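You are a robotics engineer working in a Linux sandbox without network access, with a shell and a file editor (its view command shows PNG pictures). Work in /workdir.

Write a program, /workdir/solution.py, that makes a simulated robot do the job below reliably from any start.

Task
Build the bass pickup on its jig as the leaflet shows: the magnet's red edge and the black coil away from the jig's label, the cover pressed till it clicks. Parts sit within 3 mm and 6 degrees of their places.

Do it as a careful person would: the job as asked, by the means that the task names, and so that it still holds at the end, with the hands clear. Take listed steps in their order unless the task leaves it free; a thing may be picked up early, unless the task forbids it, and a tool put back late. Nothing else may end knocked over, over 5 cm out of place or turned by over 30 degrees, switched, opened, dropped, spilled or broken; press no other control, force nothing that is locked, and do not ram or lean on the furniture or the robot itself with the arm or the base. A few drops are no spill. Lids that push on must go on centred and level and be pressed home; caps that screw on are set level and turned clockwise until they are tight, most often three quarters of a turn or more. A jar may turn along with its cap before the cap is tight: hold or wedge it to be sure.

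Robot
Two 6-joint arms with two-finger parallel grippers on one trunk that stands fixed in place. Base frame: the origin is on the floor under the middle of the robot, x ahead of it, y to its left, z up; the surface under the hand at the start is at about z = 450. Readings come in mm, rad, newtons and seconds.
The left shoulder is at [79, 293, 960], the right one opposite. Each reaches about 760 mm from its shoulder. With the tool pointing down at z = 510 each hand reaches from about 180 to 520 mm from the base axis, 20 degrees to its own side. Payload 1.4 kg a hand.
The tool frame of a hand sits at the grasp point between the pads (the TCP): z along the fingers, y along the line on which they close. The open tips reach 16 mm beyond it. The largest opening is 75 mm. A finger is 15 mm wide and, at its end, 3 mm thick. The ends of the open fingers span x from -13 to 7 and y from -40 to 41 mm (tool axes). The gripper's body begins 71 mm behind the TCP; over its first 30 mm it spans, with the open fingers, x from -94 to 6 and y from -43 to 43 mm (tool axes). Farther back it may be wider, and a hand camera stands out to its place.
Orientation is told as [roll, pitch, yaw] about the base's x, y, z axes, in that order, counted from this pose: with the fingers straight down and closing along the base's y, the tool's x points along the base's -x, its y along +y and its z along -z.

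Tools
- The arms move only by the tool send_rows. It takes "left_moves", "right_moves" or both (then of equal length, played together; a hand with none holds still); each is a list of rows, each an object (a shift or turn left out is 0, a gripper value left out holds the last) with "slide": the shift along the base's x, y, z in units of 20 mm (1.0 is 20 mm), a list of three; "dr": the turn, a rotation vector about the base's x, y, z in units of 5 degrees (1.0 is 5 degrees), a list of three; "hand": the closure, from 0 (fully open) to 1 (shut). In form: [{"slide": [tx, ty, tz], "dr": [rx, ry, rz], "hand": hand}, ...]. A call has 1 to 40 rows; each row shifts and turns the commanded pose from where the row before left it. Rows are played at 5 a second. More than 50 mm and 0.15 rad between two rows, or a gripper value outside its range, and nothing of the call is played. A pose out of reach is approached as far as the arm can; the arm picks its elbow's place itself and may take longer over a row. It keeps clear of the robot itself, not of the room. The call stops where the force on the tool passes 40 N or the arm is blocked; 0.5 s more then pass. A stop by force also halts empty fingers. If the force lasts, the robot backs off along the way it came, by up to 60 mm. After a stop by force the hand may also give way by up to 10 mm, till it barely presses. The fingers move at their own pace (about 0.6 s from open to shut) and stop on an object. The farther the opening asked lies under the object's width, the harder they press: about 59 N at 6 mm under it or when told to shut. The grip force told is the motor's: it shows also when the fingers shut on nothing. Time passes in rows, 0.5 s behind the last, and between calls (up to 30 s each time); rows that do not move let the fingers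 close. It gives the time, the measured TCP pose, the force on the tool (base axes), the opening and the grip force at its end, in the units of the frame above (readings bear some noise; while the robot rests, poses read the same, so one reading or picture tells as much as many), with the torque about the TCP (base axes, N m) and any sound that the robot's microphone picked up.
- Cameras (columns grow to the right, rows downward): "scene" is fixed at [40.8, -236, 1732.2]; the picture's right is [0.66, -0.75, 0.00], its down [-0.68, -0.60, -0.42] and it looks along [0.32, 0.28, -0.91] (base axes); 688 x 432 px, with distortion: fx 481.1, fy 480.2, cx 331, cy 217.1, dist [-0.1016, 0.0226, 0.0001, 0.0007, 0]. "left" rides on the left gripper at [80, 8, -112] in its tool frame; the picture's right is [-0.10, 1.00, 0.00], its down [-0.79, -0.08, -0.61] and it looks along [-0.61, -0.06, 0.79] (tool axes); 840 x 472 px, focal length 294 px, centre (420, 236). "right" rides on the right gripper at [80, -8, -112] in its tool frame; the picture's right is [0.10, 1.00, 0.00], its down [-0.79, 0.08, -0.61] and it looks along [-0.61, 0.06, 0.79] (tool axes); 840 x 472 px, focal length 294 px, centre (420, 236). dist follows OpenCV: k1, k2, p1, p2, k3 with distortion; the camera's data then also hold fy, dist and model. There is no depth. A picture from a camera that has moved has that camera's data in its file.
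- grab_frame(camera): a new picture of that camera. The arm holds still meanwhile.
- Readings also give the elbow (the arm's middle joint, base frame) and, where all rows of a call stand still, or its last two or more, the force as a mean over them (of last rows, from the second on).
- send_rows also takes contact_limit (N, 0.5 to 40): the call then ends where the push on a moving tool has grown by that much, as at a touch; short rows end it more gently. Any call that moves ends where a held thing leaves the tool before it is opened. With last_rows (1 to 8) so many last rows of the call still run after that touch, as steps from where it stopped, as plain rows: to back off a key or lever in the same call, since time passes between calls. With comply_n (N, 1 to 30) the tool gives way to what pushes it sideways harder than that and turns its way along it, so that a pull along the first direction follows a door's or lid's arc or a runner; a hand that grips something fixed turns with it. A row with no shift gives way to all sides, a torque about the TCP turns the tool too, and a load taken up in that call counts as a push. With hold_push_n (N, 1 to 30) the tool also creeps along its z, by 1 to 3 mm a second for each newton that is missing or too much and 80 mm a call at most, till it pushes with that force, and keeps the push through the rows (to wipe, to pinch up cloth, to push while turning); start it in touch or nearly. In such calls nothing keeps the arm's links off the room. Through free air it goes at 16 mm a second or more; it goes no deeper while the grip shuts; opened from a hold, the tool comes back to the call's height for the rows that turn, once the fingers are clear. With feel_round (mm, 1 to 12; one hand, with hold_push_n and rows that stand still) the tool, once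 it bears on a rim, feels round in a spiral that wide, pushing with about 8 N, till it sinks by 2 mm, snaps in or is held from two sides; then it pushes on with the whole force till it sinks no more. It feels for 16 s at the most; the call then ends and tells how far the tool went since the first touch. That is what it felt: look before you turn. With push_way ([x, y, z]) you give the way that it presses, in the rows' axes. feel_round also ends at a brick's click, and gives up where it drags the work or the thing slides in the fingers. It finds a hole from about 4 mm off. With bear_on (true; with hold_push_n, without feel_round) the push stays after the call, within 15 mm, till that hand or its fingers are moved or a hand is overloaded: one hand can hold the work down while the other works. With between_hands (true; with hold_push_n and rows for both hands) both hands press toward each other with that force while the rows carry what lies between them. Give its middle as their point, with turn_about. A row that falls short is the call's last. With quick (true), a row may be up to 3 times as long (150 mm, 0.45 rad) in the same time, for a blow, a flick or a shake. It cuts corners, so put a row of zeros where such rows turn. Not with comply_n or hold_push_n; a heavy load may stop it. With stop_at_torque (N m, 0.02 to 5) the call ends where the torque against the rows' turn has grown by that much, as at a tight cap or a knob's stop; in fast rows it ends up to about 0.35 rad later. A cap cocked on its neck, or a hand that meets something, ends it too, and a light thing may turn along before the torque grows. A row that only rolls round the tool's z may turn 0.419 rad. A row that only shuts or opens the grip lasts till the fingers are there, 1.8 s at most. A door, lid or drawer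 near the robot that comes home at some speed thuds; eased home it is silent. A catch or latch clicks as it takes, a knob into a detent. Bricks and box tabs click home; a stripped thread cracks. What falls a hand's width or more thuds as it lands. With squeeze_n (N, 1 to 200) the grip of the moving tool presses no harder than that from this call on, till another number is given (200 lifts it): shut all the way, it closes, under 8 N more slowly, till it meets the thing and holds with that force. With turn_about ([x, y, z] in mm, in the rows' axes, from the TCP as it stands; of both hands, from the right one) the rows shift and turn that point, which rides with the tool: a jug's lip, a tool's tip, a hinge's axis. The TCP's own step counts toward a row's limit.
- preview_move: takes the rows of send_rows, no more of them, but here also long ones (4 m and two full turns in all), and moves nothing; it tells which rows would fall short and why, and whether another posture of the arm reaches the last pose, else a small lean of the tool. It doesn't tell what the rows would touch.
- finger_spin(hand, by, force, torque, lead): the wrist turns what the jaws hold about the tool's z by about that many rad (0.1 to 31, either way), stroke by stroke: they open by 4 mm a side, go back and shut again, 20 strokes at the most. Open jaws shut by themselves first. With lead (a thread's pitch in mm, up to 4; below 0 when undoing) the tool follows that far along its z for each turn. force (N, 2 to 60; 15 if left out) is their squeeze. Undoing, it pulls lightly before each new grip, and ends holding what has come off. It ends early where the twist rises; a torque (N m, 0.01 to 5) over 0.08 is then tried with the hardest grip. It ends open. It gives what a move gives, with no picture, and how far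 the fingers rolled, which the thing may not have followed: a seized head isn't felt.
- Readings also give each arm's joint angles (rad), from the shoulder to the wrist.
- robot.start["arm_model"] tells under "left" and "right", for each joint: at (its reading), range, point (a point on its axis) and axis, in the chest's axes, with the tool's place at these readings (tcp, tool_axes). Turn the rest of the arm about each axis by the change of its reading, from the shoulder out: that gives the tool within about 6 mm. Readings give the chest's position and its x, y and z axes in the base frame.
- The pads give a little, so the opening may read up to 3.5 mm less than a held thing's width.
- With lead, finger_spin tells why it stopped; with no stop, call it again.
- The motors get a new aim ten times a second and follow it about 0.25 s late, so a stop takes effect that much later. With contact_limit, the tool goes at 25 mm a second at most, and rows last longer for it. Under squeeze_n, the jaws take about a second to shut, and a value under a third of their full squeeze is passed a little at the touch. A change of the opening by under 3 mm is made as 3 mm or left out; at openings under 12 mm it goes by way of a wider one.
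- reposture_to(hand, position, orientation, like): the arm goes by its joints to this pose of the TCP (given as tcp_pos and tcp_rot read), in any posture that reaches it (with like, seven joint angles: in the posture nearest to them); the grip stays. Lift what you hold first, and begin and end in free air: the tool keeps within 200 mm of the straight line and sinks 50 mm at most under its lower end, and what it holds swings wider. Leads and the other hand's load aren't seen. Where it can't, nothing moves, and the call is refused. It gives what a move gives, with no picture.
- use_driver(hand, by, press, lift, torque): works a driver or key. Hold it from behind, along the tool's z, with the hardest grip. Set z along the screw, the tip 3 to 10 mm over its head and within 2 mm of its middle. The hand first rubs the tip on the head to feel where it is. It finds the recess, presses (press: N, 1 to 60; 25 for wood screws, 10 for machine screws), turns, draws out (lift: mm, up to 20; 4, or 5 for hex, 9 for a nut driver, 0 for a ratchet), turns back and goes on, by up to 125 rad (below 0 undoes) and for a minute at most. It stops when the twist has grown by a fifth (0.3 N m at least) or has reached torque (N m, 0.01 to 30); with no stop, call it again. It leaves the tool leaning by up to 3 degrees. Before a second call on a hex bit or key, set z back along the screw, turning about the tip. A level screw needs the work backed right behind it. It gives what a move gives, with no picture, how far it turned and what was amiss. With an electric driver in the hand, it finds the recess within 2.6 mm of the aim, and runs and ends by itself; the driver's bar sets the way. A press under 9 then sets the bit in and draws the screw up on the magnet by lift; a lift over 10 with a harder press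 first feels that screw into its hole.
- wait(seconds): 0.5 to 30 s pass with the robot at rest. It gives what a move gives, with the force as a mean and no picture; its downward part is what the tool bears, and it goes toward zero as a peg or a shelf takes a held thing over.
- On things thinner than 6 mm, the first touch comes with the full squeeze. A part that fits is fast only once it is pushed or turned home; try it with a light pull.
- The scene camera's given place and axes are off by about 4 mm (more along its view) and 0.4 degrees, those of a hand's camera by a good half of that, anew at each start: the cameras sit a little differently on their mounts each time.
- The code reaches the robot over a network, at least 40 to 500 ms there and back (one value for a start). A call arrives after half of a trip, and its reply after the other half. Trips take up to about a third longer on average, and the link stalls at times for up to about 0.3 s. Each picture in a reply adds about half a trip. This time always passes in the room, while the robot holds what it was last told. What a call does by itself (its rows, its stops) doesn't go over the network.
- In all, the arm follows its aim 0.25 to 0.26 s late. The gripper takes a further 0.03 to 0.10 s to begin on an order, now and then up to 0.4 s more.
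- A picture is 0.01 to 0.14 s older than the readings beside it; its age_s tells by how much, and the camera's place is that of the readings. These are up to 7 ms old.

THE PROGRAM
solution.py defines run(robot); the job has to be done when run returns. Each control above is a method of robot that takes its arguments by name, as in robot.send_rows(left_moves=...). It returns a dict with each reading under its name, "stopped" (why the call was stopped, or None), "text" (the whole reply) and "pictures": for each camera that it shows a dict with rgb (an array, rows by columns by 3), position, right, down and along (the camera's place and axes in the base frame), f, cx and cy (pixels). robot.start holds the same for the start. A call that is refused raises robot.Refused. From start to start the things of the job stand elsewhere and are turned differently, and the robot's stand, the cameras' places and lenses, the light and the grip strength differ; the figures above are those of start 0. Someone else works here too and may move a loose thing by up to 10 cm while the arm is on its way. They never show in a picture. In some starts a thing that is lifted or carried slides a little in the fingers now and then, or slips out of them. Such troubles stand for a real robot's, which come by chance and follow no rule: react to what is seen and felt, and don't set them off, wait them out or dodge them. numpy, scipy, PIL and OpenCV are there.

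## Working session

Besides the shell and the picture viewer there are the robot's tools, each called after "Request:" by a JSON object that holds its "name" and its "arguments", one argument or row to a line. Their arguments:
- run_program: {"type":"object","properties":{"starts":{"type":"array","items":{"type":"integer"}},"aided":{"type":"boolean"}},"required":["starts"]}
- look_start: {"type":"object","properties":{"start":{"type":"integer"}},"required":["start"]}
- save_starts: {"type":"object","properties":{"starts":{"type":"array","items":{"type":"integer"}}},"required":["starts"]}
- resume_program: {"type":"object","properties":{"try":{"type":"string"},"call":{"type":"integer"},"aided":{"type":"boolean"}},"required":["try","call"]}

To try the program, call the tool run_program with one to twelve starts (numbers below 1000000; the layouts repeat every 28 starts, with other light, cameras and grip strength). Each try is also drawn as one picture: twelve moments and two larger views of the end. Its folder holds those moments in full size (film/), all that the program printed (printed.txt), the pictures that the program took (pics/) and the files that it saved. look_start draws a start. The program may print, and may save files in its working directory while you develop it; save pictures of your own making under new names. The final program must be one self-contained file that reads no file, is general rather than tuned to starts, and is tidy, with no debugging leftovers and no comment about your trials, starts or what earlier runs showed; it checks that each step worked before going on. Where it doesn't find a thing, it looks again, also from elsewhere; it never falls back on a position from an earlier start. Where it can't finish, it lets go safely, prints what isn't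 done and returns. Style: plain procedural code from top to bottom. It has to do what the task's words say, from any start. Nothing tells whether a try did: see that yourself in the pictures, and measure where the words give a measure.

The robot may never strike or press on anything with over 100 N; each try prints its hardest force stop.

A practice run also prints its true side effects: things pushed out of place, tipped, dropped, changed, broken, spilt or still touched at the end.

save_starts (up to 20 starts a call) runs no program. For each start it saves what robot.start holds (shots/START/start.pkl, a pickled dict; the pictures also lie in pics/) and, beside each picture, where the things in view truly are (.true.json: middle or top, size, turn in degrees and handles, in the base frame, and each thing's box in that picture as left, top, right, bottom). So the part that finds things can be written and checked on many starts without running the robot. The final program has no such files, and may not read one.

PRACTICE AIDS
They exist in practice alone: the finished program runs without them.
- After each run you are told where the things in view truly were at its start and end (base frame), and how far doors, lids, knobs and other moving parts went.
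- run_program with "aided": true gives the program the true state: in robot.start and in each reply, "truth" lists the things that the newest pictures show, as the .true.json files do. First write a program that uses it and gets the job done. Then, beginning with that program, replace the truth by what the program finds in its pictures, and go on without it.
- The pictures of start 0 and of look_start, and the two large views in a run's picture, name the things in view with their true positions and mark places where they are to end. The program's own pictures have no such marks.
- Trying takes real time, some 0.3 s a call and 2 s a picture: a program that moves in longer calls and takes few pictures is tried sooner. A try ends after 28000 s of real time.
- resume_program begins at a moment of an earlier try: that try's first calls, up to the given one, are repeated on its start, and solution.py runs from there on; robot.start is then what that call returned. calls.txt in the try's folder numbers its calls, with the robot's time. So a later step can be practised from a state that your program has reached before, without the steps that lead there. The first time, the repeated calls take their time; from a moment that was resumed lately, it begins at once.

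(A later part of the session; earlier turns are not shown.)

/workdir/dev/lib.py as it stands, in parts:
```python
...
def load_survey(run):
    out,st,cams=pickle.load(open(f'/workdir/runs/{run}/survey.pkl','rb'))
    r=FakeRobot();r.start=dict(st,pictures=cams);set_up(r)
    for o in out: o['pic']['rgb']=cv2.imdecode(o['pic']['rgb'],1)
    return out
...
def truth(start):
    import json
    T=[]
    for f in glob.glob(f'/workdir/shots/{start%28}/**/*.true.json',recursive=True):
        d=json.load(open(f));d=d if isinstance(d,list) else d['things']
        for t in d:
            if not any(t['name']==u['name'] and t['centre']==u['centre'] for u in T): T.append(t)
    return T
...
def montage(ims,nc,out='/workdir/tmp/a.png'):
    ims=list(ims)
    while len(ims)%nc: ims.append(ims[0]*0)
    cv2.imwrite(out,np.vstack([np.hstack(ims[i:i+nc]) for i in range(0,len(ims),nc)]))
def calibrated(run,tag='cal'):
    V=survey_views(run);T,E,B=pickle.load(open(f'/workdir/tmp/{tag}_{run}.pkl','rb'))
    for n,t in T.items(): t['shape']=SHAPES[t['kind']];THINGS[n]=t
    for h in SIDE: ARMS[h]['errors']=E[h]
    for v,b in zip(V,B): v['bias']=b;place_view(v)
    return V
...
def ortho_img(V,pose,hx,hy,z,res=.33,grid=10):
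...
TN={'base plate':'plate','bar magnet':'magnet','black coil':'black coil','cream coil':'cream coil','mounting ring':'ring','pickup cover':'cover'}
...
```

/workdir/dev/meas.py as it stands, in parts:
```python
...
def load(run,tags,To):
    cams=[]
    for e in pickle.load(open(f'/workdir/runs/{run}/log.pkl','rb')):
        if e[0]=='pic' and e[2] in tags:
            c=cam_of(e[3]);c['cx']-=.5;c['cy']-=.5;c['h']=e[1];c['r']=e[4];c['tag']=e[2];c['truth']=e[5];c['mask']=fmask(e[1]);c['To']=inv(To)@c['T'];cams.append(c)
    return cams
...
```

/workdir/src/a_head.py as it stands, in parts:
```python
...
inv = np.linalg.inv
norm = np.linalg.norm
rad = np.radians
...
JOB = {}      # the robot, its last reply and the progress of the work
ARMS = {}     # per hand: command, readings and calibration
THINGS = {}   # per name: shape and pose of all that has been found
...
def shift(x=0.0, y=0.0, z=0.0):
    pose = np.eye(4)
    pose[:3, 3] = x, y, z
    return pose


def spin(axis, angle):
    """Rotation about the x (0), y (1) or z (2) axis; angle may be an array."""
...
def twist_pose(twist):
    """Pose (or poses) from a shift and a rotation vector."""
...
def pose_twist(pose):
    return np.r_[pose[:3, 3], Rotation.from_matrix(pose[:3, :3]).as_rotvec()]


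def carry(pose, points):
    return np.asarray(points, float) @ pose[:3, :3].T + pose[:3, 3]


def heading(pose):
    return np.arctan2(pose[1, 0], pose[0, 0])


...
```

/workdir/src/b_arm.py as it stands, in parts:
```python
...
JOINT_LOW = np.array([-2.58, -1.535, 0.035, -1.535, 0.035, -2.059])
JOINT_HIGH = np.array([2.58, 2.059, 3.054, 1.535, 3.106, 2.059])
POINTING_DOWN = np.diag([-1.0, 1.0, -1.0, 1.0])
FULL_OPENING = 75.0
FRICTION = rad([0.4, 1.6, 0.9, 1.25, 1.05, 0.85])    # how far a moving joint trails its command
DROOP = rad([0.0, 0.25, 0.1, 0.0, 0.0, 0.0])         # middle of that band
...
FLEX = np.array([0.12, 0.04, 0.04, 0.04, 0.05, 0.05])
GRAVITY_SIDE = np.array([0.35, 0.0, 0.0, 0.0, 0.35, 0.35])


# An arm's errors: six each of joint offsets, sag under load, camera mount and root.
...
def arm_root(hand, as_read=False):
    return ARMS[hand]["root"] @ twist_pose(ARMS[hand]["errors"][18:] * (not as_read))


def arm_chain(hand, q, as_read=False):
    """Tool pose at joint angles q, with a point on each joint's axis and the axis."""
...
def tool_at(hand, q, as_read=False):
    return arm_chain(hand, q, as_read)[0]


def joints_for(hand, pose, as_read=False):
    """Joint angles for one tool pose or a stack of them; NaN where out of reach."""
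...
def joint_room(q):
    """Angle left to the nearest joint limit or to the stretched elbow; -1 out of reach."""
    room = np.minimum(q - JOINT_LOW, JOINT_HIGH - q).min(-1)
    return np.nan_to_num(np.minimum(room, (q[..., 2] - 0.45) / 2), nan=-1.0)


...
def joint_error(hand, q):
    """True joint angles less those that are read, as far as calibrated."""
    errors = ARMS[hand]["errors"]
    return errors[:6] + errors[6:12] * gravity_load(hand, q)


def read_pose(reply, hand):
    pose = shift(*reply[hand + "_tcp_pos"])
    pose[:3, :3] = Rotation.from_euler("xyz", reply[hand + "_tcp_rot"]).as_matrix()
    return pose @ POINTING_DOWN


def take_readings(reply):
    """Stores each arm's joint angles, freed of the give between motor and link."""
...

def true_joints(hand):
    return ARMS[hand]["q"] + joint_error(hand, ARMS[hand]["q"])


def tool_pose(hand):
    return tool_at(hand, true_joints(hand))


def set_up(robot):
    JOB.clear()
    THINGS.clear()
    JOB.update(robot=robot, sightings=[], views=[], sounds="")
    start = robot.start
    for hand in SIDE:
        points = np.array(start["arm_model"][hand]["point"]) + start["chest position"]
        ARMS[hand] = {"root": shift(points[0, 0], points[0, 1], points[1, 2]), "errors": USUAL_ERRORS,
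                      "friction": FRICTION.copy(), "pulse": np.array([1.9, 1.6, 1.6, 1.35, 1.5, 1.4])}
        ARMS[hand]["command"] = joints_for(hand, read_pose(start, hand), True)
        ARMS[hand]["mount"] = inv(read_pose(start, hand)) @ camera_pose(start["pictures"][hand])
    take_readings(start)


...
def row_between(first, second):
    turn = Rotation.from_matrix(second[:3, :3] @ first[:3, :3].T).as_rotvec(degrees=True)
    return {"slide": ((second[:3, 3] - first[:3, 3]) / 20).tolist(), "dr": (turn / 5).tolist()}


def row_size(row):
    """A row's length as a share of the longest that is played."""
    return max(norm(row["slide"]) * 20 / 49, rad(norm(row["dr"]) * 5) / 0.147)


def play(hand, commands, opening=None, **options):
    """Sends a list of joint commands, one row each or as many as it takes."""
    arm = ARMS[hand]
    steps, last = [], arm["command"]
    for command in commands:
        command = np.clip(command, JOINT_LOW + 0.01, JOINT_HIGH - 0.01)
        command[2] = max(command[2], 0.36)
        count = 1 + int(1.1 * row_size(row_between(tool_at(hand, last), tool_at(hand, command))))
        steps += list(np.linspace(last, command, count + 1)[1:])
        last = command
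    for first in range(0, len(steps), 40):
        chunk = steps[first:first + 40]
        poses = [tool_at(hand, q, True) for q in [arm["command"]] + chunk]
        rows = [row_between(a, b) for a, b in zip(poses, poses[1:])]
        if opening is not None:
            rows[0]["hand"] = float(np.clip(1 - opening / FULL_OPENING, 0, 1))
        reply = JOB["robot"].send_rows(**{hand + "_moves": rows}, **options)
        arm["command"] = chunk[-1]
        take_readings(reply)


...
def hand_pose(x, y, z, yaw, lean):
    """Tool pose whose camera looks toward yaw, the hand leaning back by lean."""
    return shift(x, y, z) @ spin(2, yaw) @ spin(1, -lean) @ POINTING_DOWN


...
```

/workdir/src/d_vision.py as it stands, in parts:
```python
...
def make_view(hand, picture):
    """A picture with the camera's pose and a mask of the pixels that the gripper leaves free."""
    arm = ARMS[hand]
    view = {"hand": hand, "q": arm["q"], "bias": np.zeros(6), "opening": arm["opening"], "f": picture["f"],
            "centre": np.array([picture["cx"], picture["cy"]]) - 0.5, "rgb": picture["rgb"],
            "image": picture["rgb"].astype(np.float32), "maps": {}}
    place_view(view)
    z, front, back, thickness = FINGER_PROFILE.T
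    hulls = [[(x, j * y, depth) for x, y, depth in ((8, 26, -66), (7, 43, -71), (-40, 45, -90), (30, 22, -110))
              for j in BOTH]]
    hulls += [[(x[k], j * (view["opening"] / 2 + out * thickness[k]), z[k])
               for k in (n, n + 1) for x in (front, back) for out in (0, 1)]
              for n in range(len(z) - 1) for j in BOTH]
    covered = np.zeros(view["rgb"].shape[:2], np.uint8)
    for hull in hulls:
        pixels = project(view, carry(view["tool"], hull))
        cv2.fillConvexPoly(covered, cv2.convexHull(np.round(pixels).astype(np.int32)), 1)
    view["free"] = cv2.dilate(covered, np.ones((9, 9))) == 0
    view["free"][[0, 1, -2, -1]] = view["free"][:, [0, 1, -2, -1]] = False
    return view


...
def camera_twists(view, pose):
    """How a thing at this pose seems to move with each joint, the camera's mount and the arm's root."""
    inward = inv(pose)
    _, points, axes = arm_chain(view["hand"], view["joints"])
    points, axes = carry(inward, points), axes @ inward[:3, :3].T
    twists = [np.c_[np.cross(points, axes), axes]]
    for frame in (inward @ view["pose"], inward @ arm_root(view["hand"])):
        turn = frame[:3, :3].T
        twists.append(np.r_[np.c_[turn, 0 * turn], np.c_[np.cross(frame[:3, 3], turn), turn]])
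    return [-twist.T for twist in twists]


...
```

```bash
cd /workdir && cat > tmp/t.py <<'EOF'
import sys;sys.path.insert(0,'dev')
from lib import *
load_survey('010_start0')
out=pickle.load(open('runs/013_start0/out.pkl','rb'))
for z,y,yaw,lean,row,why,x in out:
    T=hand_pose(x,y,z,rad(yaw),rad(lean));q=joints_for('left',T,True);_,P,A=arm_chain('left',q,True)
    if 'body' in why and row==2: print(z,y,yaw,lean,'x',x,'cam',carry(T,[80,8,-112]).round(),'wrist',P[4].round(),'grip',carry(T,[-44,0,-80]).round())
    else: print(z,y,yaw,lean,row,why[:22],x)
EOF
python tmp/t.py
```

```text
750 -50 -90 -30 1 joint 4 at its end (1  185.0
750 -50 -90 0 x 210.0 cam [218.  30. 862.] wrist [210. -94. 916.] grip [210. -94. 830.]
750 -50 -90 30 x 210.0 cam [218.  75. 807.] wrist [210.  -5. 916.] grip [210. -48. 841.]
750 -50 -45 -30 1 joint 4 at its end (1  196.0
750 -50 -45 0 x 229.0 cam [178.  12. 862.] wrist [260. -81. 916.] grip [260. -81. 830.]
750 -50 -45 30 x 270.0 cam [187.  44. 807.] wrist [238. -18. 916.] grip [269. -49. 841.]
750 -50 0 -30 1 joint 4 at its end (1  167.0
750 -50 0 0 x 258.0 cam [178. -42. 862.] wrist [302. -50. 916.] grip [302. -50. 830.]
750 -50 0 30 x 316.0 cam [191. -42. 807.] wrist [271. -50. 916.] grip [314. -50. 841.]
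750 -50 90 -30 1 joint 6 at its end (1  124.0
750 -50 90 0 1 joint 6 at its end (1  136.0
750 -50 90 30 1 joint 6 at its end (1  159.0
750 100 -90 -30 x 209.0 cam [217. 113. 887.] wrist [209. -21. 872.] grip [209.  22. 797.]
750 100 -90 0 x 210.0 cam [218. 180. 862.] wrist [210.  56. 916.] grip [210.  56. 830.]
750 100 -90 30 x 210.0 cam [218. 225. 807.] wrist [210. 145. 916.] grip [210. 102. 841.]
750 100 -45 -30 1 joint 4 at its end (1  105.0
750 100 -45 0 x 229.0 cam [178. 162. 862.] wrist [260.  69. 916.] grip [260.  69. 830.]
750 100 -45 30 x 270.0 cam [187. 194. 807.] wrist [238. 132. 916.] grip [269. 101. 841.]
750 100 0 -30 x 146.0 cam [133. 108. 887.] wrist [267. 100. 872.] grip [224. 100. 797.]
750 100 0 0 x 253.0 cam [173. 108. 862.] wrist [297. 100. 916.] grip [297. 100. 830.]
750 100 0 30 x 311.0 cam [186. 108. 807.] wrist [266. 100. 916.] grip [309. 100. 841.]
750 100 90 -30 2 joint 6 at its end (1  226.0
750 100 90 0 2 joint 6 at its end (1  349.0
750 100 90 30 1 joint 6 at its end (1  116.0
750 300 -90 -30 x 209.0 cam [217. 313. 887.] wrist [209. 179. 872.] grip [209. 222. 797.]
750 300 -90 0 x 210.0 cam [218. 380. 862.] wrist [210. 256. 916.] grip [210. 256. 830.]
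750 300 -90 30 x 210.0 cam [218. 425. 807.] wrist [210. 345. 916.] grip [210. 302. 841.]
750 300 -45 -30 x 169.0 cam [165. 315. 887.] wrist [255. 214. 872.] grip [224. 245. 797.]
750 300 -45 0 x 229.0 cam [178. 362. 862.] wrist [260. 269. 916.] grip [260. 269. 830.]
750 300 -45 30 x 270.0 cam [187. 394. 807.] wrist [238. 332. 916.] grip [269. 301. 841.]
750 300 0 -30 x 146.0 cam [133. 308. 887.] wrist [267. 300. 872.] grip [224. 300. 797.]
750 300 0 0 x 253.0 cam [173. 308. 862.] wrist [297. 300. 916.] grip [297. 300. 830.]
750 300 0 30 x 311.0 cam [186. 308. 807.] wrist [266. 300. 916.] grip [309. 300. 841.]
750 300 90 -30 x 210.0 cam [202. 287. 887.] wrist [210. 421. 872.] grip [210. 378. 797.]
750 300 90 0 x 210.0 cam [202. 220. 862.] wrist [210. 344. 916.] grip [210. 344. 830.]
750 300 90 30 x 210.0 cam [202. 175. 807.] wrist [210. 255. 916.] grip [210. 298. 841.]
800 -50 -90 -30 1 joint 4 at its end (1  191.0
800 -50 -90 0 x 190.0 cam [198.  30. 912.] wrist [190. -94. 966.] grip [190. -94. 880.]
800 -50 -90 30 x 205.0 cam [213.  75. 857.] wrist [205.  -5. 966.] grip [205. -48. 891.]
800 -50 0 -30 1 joint 4 at its end (1  173.0
800 -50 0 0 x 170.0 cam [ 90. -42. 912.] wrist [214. -50. 966.] grip [214. -50. 880.]
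800 -50 0 30 x 316.0 cam [191. -42. 857.] wrist [271. -50. 966.] grip [314. -50. 891.]
800 -50 90 -30 1 joint 6 at its end (1  123.0
800 -50 90 0 1 joint 6 at its end (1  135.0
800 -50 90 30 1 joint 6 at its end (1  156.0
800 100 -90 -30 x 210.0 cam [218. 113. 937.] wrist [210. -21. 922.] grip [210.  22. 847.]
800 100 -90 0 x 190.0 cam [198. 180. 912.] wrist [190.  56. 966.] grip [190.  56. 880.]
800 100 -90 30 x 205.0 cam [213. 225. 857.] wrist [205. 145. 966.] grip [205. 102. 891.]
800 100 0 -30 x 177.0 cam [164. 108. 937.] wrist [298. 100. 922.] grip [255. 100. 847.]
800 100 0 0 x 172.0 cam [ 92. 108. 912.] wrist [216. 100. 966.] grip [216. 100. 880.]
800 100 0 30 x 311.0 cam [186. 108. 857.] wrist [266. 100. 966.] grip [309. 100. 891.]
800 100 90 -30 2 joint 6 at its end (1  226.0
800 100 90 0 2 joint 6 at its end (1  349.0
800 100 90 30 1 joint 6 at its end (1  113.0
800 300 -90 -30 x 210.0 cam [218. 313. 937.] wrist [210. 179. 922.] grip [210. 222. 847.]
800 300 -90 0 x 190.0 cam [198. 380. 912.] wrist [190. 256. 966.] grip [190. 256. 880.]
800 300 -90 30 x 205.0 cam [213. 425. 857.] wrist [205. 345. 966.] grip [205. 302. 891.]
800 300 0 -30 x 177.0 cam [164. 308. 937.] wrist [298. 300. 922.] grip [255. 300. 847.]
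800 300 0 0 x 213.0 cam [133. 308. 912.] wrist [257. 300. 966.] grip [257. 300. 880.]
800 300 0 30 x 311.0 cam [186. 308. 857.] wrist [266. 300. 966.] grip [309. 300. 891.]
800 300 90 -30 x 209.0 cam [201. 287. 937.] wrist [209. 421. 922.] grip [209. 378. 847.]
800 300 90 0 x 190.0 cam [182. 220. 912.] wrist [190. 344. 966.] grip [190. 344. 880.]
800 300 90 30 x 190.0 cam [182. 175. 857.] wrist [190. 255. 966.] grip [190. 298. 891.]
850 -50 -90 -30 1 joint 4 at its end (1  205.0
850 -50 -90 0 x 171.0 cam [179.  30. 962.] wrist [ 171.  -94. 1016.] grip [171. -94. 930.]
850 -50 -90 30 x 172.0 cam [180.  75. 907.] wrist [ 172.   -5. 1016.] grip [172. -48. 941.]
850 -50 0 -30 1 joint 4 at its end (1  187.0
850 -50 0 0 x 170.0 cam [ 90. -42. 962.] wrist [ 214.  -50. 1016.] grip [214. -50. 930.]
850 -50 0 30 x 176.0 cam [ 51. -42. 907.] wrist [ 131.  -50. 1016.] grip [174. -50. 941.]
850 -50 90 -30 1 joint 6 at its end (1  123.0
850 -50 90 0 1 joint 6 at its end (1  135.0
850 -50 90 30 1 joint 6 at its end (1  156.0
850 100 -90 -30 x 190.0 cam [198. 113. 987.] wrist [190. -21. 972.] grip [190.  22. 897.]
850 100 -90 0 x 171.0 cam [179. 180. 962.] wrist [ 171.   56. 1016.] grip [171.  56. 930.]
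850 100 -90 30 x 172.0 cam [180. 225. 907.] wrist [ 172.  145. 1016.] grip [172. 102. 941.]
850 100 0 -30 1 joint 4 at its end (1  114.0
850 100 0 0 x 172.0 cam [ 92. 108. 962.] wrist [ 216.  100. 1016.] grip [216. 100. 930.]
850 100 0 30 x 180.0 cam [ 55. 108. 907.] wrist [ 135.  100. 1016.] grip [178. 100. 941.]
850 100 90 -30 2 joint 6 at its end (1  226.0
850 100 90 0 2 joint 6 at its end (1  349.0
850 100 90 30 1 joint 6 at its end (1  113.0
850 300 -90 -30 x 190.0 cam [198. 313. 987.] wrist [190. 179. 972.] grip [190. 222. 897.]
850 300 -90 0 x 171.0 cam [179. 380. 962.] wrist [ 171.  256. 1016.] grip [171. 256. 930.]
850 300 -90 30 x 172.0 cam [180. 425. 907.] wrist [ 172.  345. 1016.] grip [172. 302. 941.]
850 300 0 -30 x 179.0 cam [166. 308. 987.] wrist [300. 300. 972.] grip [257. 300. 897.]
850 300 0 0 x 226.0 cam [146. 308. 962.] wrist [ 270.  300. 1016.] grip [270. 300. 930.]
850 300 0 30 x 258.0 cam [133. 308. 907.] wrist [ 213.  300. 1016.] grip [256. 300. 941.]
850 300 90 -30 x 190.0 cam [182. 287. 987.] wrist [190. 421. 972.] grip [190. 378. 897.]
850 300 90 0 x 171.0 cam [163. 220. 962.] wrist [ 171.  344. 1016.] grip [171. 344. 930.]
850 300 90 30 x 172.0 cam [164. 175. 907.] wrist [ 172.  255. 1016.] grip [172. 298. 941.]
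```

```bash
cd /workdir && cat > tmp/t.py <<'EOF'
import sys;sys.path.insert(0,'dev')
from lib import *
for s in range(28):
    o=[]
    for t in truth(s):
        if t['name'] in TN or t['name']=='pole piece':
            x,y,_=t['centre'];d=min(np.hypot(x-60,y-300),np.hypot(x-60,y+300));b=np.degrees(np.arctan2(y-np.sign(y)*300,x-60))
            if x<245: o.append(f"{t['name'].split()[-1]}({x:.0f},{y:.0f},{t['yaw']:.0f})")
            if d>570 and t['name']!='pole piece': o.append(f"FAR {t['name'].split()[-1]} {d:.0f} off-radial {abs((t['yaw']-b+90)%180-90):.0f}")
            if d>610 and t['name']=='pole piece': o.append(f"FAR pole {d:.0f}")
    print(s,*o,sep='; ')
EOF
python tmp/t.py
```

```text
0; FAR ring 574 off-radial 38
1; piece(239,-178,-137); FAR ring 571 off-radial 28
2; FAR coil 573 off-radial 76; FAR ring 586 off-radial 85
3; piece(235,137,73)
4
5; FAR coil 668 off-radial 76; FAR ring 587 off-radial 61
6; FAR ring 590 off-radial 3
7; FAR coil 586 off-radial 64; FAR ring 602 off-radial 62
8; plate(243,105,-90); coil(216,-196,-133); cover(239,-68,101)
9; FAR pole 614; FAR ring 604 off-radial 31
10; FAR pole 620; FAR ring 599 off-radial 79
11; FAR coil 603 off-radial 89; FAR pole 611; FAR ring 596 off-radial 4
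12; FAR coil 616 off-radial 90; FAR ring 625 off-radial 62
13; FAR pole 659; FAR ring 583 off-radial 59; FAR cover 585 off-radial 0
14; FAR coil 609 off-radial 75
15; plate(197,177,-72); magnet(219,-155,93); cover(232,-7,-106)
16; FAR magnet 623 off-radial 63; FAR pole 652
17
18
19; plate(232,85,80); magnet(241,-225,107); cover(222,-61,-62)
20; FAR coil 585 off-radial 10; FAR ring 591 off-radial 65
21; FAR pole 617
22; FAR pole 626; FAR pole 611
23; FAR magnet 638 off-radial 26; FAR ring 630 off-radial 41
24; FAR coil 656 off-radial 52; FAR pole 618; FAR ring 605 off-radial 64
25; plate(243,105,-90); piece(244,12,11); piece(222,241,89); piece(191,129,-69); piece(230,-158,132)
26; FAR coil 579 off-radial 48; FAR pole 636; FAR ring 581 off-radial 61
27; piece(238,197,-34); piece(211,-10,-20); piece(232,35,-100)
```

```bash
cd /workdir && python - <<'EOF'
import re
p='src/b_arm.py';s=open(p).read()
s=s.replace('''def true_joints(hand):
    return ARMS[hand]["q"] + joint_error(hand, ARMS[hand]["q"])
''','''def true_joints(hand):
    arm = ARMS[hand]
    return arm["q"] + joint_error(hand, arm["q"]) + arm["bias"]
''')
s=s.replace('''    JOB.update(robot=robot, sightings=[], views=[], sounds="")''','''    JOB.update(robot=robot, held=None, clicked=False)''')
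s=s.replace('''                      "friction": FRICTION.copy(), "pulse": np.array([1.9, 1.6, 1.6, 1.35, 1.5, 1.4])}''','''                      "bias": np.zeros(6), "pulse": np.tile(PULSE, (2, 1))}''')
s=s.replace('''GRAVITY_SIDE = np.array([0.35, 0.0, 0.0, 0.0, 0.35, 0.35])

''','''RESTING = rad([0.14, -0.25, -0.1, 0.0, 0.37, 0.3])   # command less reading at which a joint does not creep
PULSE = np.array([1.8, 1.5, 1.5, 1.25, 1.4, 1.25])   # the shortest pulse that moves a joint, in units of its friction
''')
s=s[:s.index('def play(')]+'''def reset_command(hand):
    """After a call was cut short, sets the arm's command to a known pose just above where it stands."""
    pose = shift(z=3) @ read_pose(JOB["reply"], hand)
    angles = Rotation.from_matrix((pose @ POINTING_DOWN)[:3, :3]).as_euler("xyz")
    ARMS[hand]["command"] = joints_for(hand, read_pose(JOB["reply"], hand), True)
    try:
        reply = JOB["robot"].reposture_to(hand=hand, position=pose[:3, 3].tolist(), orientation=angles.tolist())
        ARMS[hand]["command"] = joints_for(hand, pose, True)
        take_readings(reply)
    except JOB["robot"].Refused:
        pass


def play(hand, commands, opening=None):
    """Sends joint commands, in one row each or as many as it takes. Tells whether all were played."""
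    arm = ARMS[hand]
    steps, last = [], arm["command"]
    for command in commands:
        command = np.clip(command, JOINT_LOW + 0.01, JOINT_HIGH - 0.01)
        command[2] = max(command[2], 0.36)
        count = 1 + int(1.1 * row_size(row_between(tool_at(hand, last), tool_at(hand, command))))
        steps += list(np.linspace(last, command, count + 1)[1:])
        last = command
    for first in range(0, len(steps), 40):
        chunk = steps[first:first + 40]
        poses = [tool_at(hand, q, True) for q in [arm["command"]] + chunk]
        rows = [row_between(a, b) for a, b in zip(poses, poses[1:])]
        if opening is not None:
            rows[0]["hand"] = float(np.clip(1 - opening / FULL_OPENING, 0, 1))
        reply = JOB["robot"].send_rows(**{hand + "_moves": rows})
        arm["command"] = chunk[-1]
        take_readings(reply)
        JOB["clicked"] |= "click" in reply["text"]
        if reply["stopped"] or "out of reach" in reply["text"]:
            reset_command(hand)
            return False
    return True


def set_fingers(hand, opening):
    play(hand, [ARMS[hand]["q"] + RESTING] * 6, opening)


def follow(hand, path, opening=None, relax=True):
    """Moves along true joint angles, leading each joint by its friction."""
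    arm = ARMS[hand]
    if np.isnan(path).any():
        return False
    path = np.array([arm["q"]] + [q - joint_error(hand, q) - arm["bias"] for q in path])
    leads = np.clip(np.diff(path, axis=0) * len(path) / rad(0.3), -1, 1) * FRICTION
    commands = [path[0] - DROOP + 0.9 * leads[0]] + list(path[1:] - DROOP + leads)
    commands += [commands[-1]] * 2 + [path[-1] + RESTING] * relax
    return play(hand, commands, opening)


def slide_to(hand, pose, step=6.0, relax=True):
    """Moves the tool along a straight line, by about step mm a row."""
    here = tool_pose(hand)
    way = pose_twist(inv(here) @ pose)
    count = 2 + int((norm(way[:3]) + 100 * norm(way[3:])) / step)
    return follow(hand, joints_for(hand, here @ twist_pose(np.linspace(0, 1, count + 1)[1:, None] * way)), relax=relax)


def nudge(hand, change):
    """Turns joints by fractions of a degree with one short pulse, and learns how strong a pulse they need."""
    arm = ARMS[hand]
    before, way = arm["q"], np.sign(change)
    index = (way > 0).astype(int), np.arange(6)
    pulse = way * (arm["pulse"][index] * FRICTION + 1.5 * abs(change)) - DROOP
    play(hand, [before + np.where(way, pulse, RESTING), before + RESTING, before + RESTING])
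    missing = way * (change - (arm["q"] - before))
    arm["pulse"][index] += np.clip(missing / FRICTION, -0.15, 0.15)
    arm["pulse"] = np.clip(arm["pulse"], PULSE - 0.5, PULSE + 0.9)


def steering(hand, goal, point):
    """The turns of shoulder and wrist that give a point of the tool its place and heading in the goal pose.

    Also gives how far each of these turns moves what the tool holds.
    """
    tool, points, axes = arm_chain(hand, true_joints(hand))
    here = carry(tool, point)
    turn = Rotation.from_matrix(goal[:3, :3] @ tool[:3, :3].T).as_rotvec()[2]
    effects = np.c_[np.cross(axes, here - points), 50 * axes[:, 2]]
    change = np.zeros(6)
    change[[1, 3, 4, 5]] = np.linalg.solve(effects[[1, 3, 4, 5]].T, np.r_[carry(goal, point) - here, 50 * turn])
    return change, abs(change) * norm(effects, axis=1)


def trim(hand, goal, point, tolerances):
    """Nudges each joint until what it leaves undone is under its tolerance. Tells whether nothing was to do."""
    for count in range(12):
        change, misses = steering(hand, goal, point)
        if (misses < tolerances).all():
            break
        nudge(hand, np.clip(change, -0.012, 0.012) * (misses > 0.7 * np.array(tolerances)))
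    return count == 0


def hand_pose(x, y, z, yaw, lean):
    """Tool pose whose camera looks toward yaw, the hand leaning back by lean."""
    return shift(x, y, z) @ spin(2, yaw) @ spin(1, -lean) @ POINTING_DOWN


def camera_pose(picture):
    axes = np.array([picture["right"], picture["down"], picture["along"]]).T
    pose = shift(*picture["position"])
    pose[:3, :3] = Rotation.from_matrix(axes).as_matrix()
    return pose


'''
open(p,'w').write(s)

p='src/d_vision.py';s=open(p).read()
s=s.replace('''"bias": np.zeros(6), "opening"''','''"bias": arm["bias"], "opening"''')
s=s.replace('''    twists = [np.c_[np.cross(points, axes), axes]]
    for frame in (inward @ view["pose"], inward @ arm_root(view["hand"])):
        turn = frame[:3, :3].T
        twists.append(np.r_[np.c_[turn, 0 * turn], np.c_[np.cross(frame[:3, 3], turn), turn]])
    return [-twist.T for twist in twists]
''','''    return (-np.c_[np.cross(points, axes), axes].T, -twist_map(inward @ view["pose"]),
            -twist_map(inward @ arm_root(view["hand"])))
''')
open(p,'w').write(s)

p='src/a_head.py';s=open(p).read()
s=s.replace('''def carry(pose, points):
    return np.asarray(points, float) @ pose[:3, :3].T + pose[:3, 3]
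''','''def twist_map(pose):
    """The matrix that turns twists in the pose's own frame into twists in the frame that it is given in."""
    turn = pose[:3, :3]
    return np.block([[turn, np.cross(pose[:3, 3], turn.T).T], [0 * turn, turn]])


def carry(pose, points):
    """Points of a pose's frame in the frame that it is given in; a stack of poses gives a stack of them."""
    points = np.asarray(points, float) @ np.swapaxes(pose[..., :3, :3], -1, -2)
    return points + (pose[:3, 3] if pose.ndim == 2 else pose[..., None, :3, 3])
''')
open(p,'w').write(s)
EOF
cat > tmp/t.py <<'EOF'
import sys;sys.path.insert(0,'dev')
from lib import *
V=calibrated('010_start0','parts2')
for k,(x,y,z,yaw,lean) in enumerate(((260, 270, 880, 0, -8), (260, 80, 880, 0, -8), (380, 90, 880, 0, -3), (380, 290, 880, 0, -5),
          (500, 290, 870, 0, 0), (530, 110, 870, -10, 15), (560, 230, 860, -90, 5),(540,230,860,-80,10), (420, 130, 910, -90, 0),
          (290, 130, 880, -80, 10), (430, 150, 870, 55, 0),(430,60,850,-90,10),(420,30,840,-80,30),(420,40,850,-20,20),(400,40,880,40,15))):
    q=joints_for('left',hand_pose(x,y,z,rad(yaw),rad(lean)),True);print(k,np.degrees(q).round(),joint_room(q).round(2))
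montage([ortho_img(V,THINGS['rack']['pose'],90,50,z,.25) for z in (4,12)]+[ortho_img(V,THINGS['jig']['pose']@shift(0,s*45,7.5)@spin(0,-s*np.pi/2),90,50,0,.25) for s in BOTH],2)
print(np.degrees(heading(THINGS['jig']['pose'])))
EOF
python tmp/t.py
```

```text
0 [ -6.   7. 123.  58.  89.  -6.] 0.52
1 [-40.  22. 103.  61.  85. -39.] 0.47
2 [-29.  38.  77.  68.  89. -29.] 0.36
3 [-2. 28. 93. 63. 90. -2.] 0.43
4 [-1. 53. 52. 75. 90. -1.] 0.23
5 [-22.  55.  49.  62.  93. -12.] 0.2
6 [-11.  64.  33.  82.  85.  79.] 0.06
7 [-10.  54.  52.  70.  81.  70.] 0.23
8 [-31.  34.  76.  70.  90.  59.] 0.32
9 [-38.   7. 119.  46.  83.  41.] 0.73
10 [-16.  34.  85.  61.  90. -71.] 0.48
11 [-35.  42.  76.  57.  82.  55.] 0.44
12 [-33.  33.  96.  30.  68.  43.] 0.61
13 [-36.  34.  90.  37.  96. -15.] 0.56
14 [-37.  36.  78.  62. 105. -77.] 0.45
92.01461575751641
```

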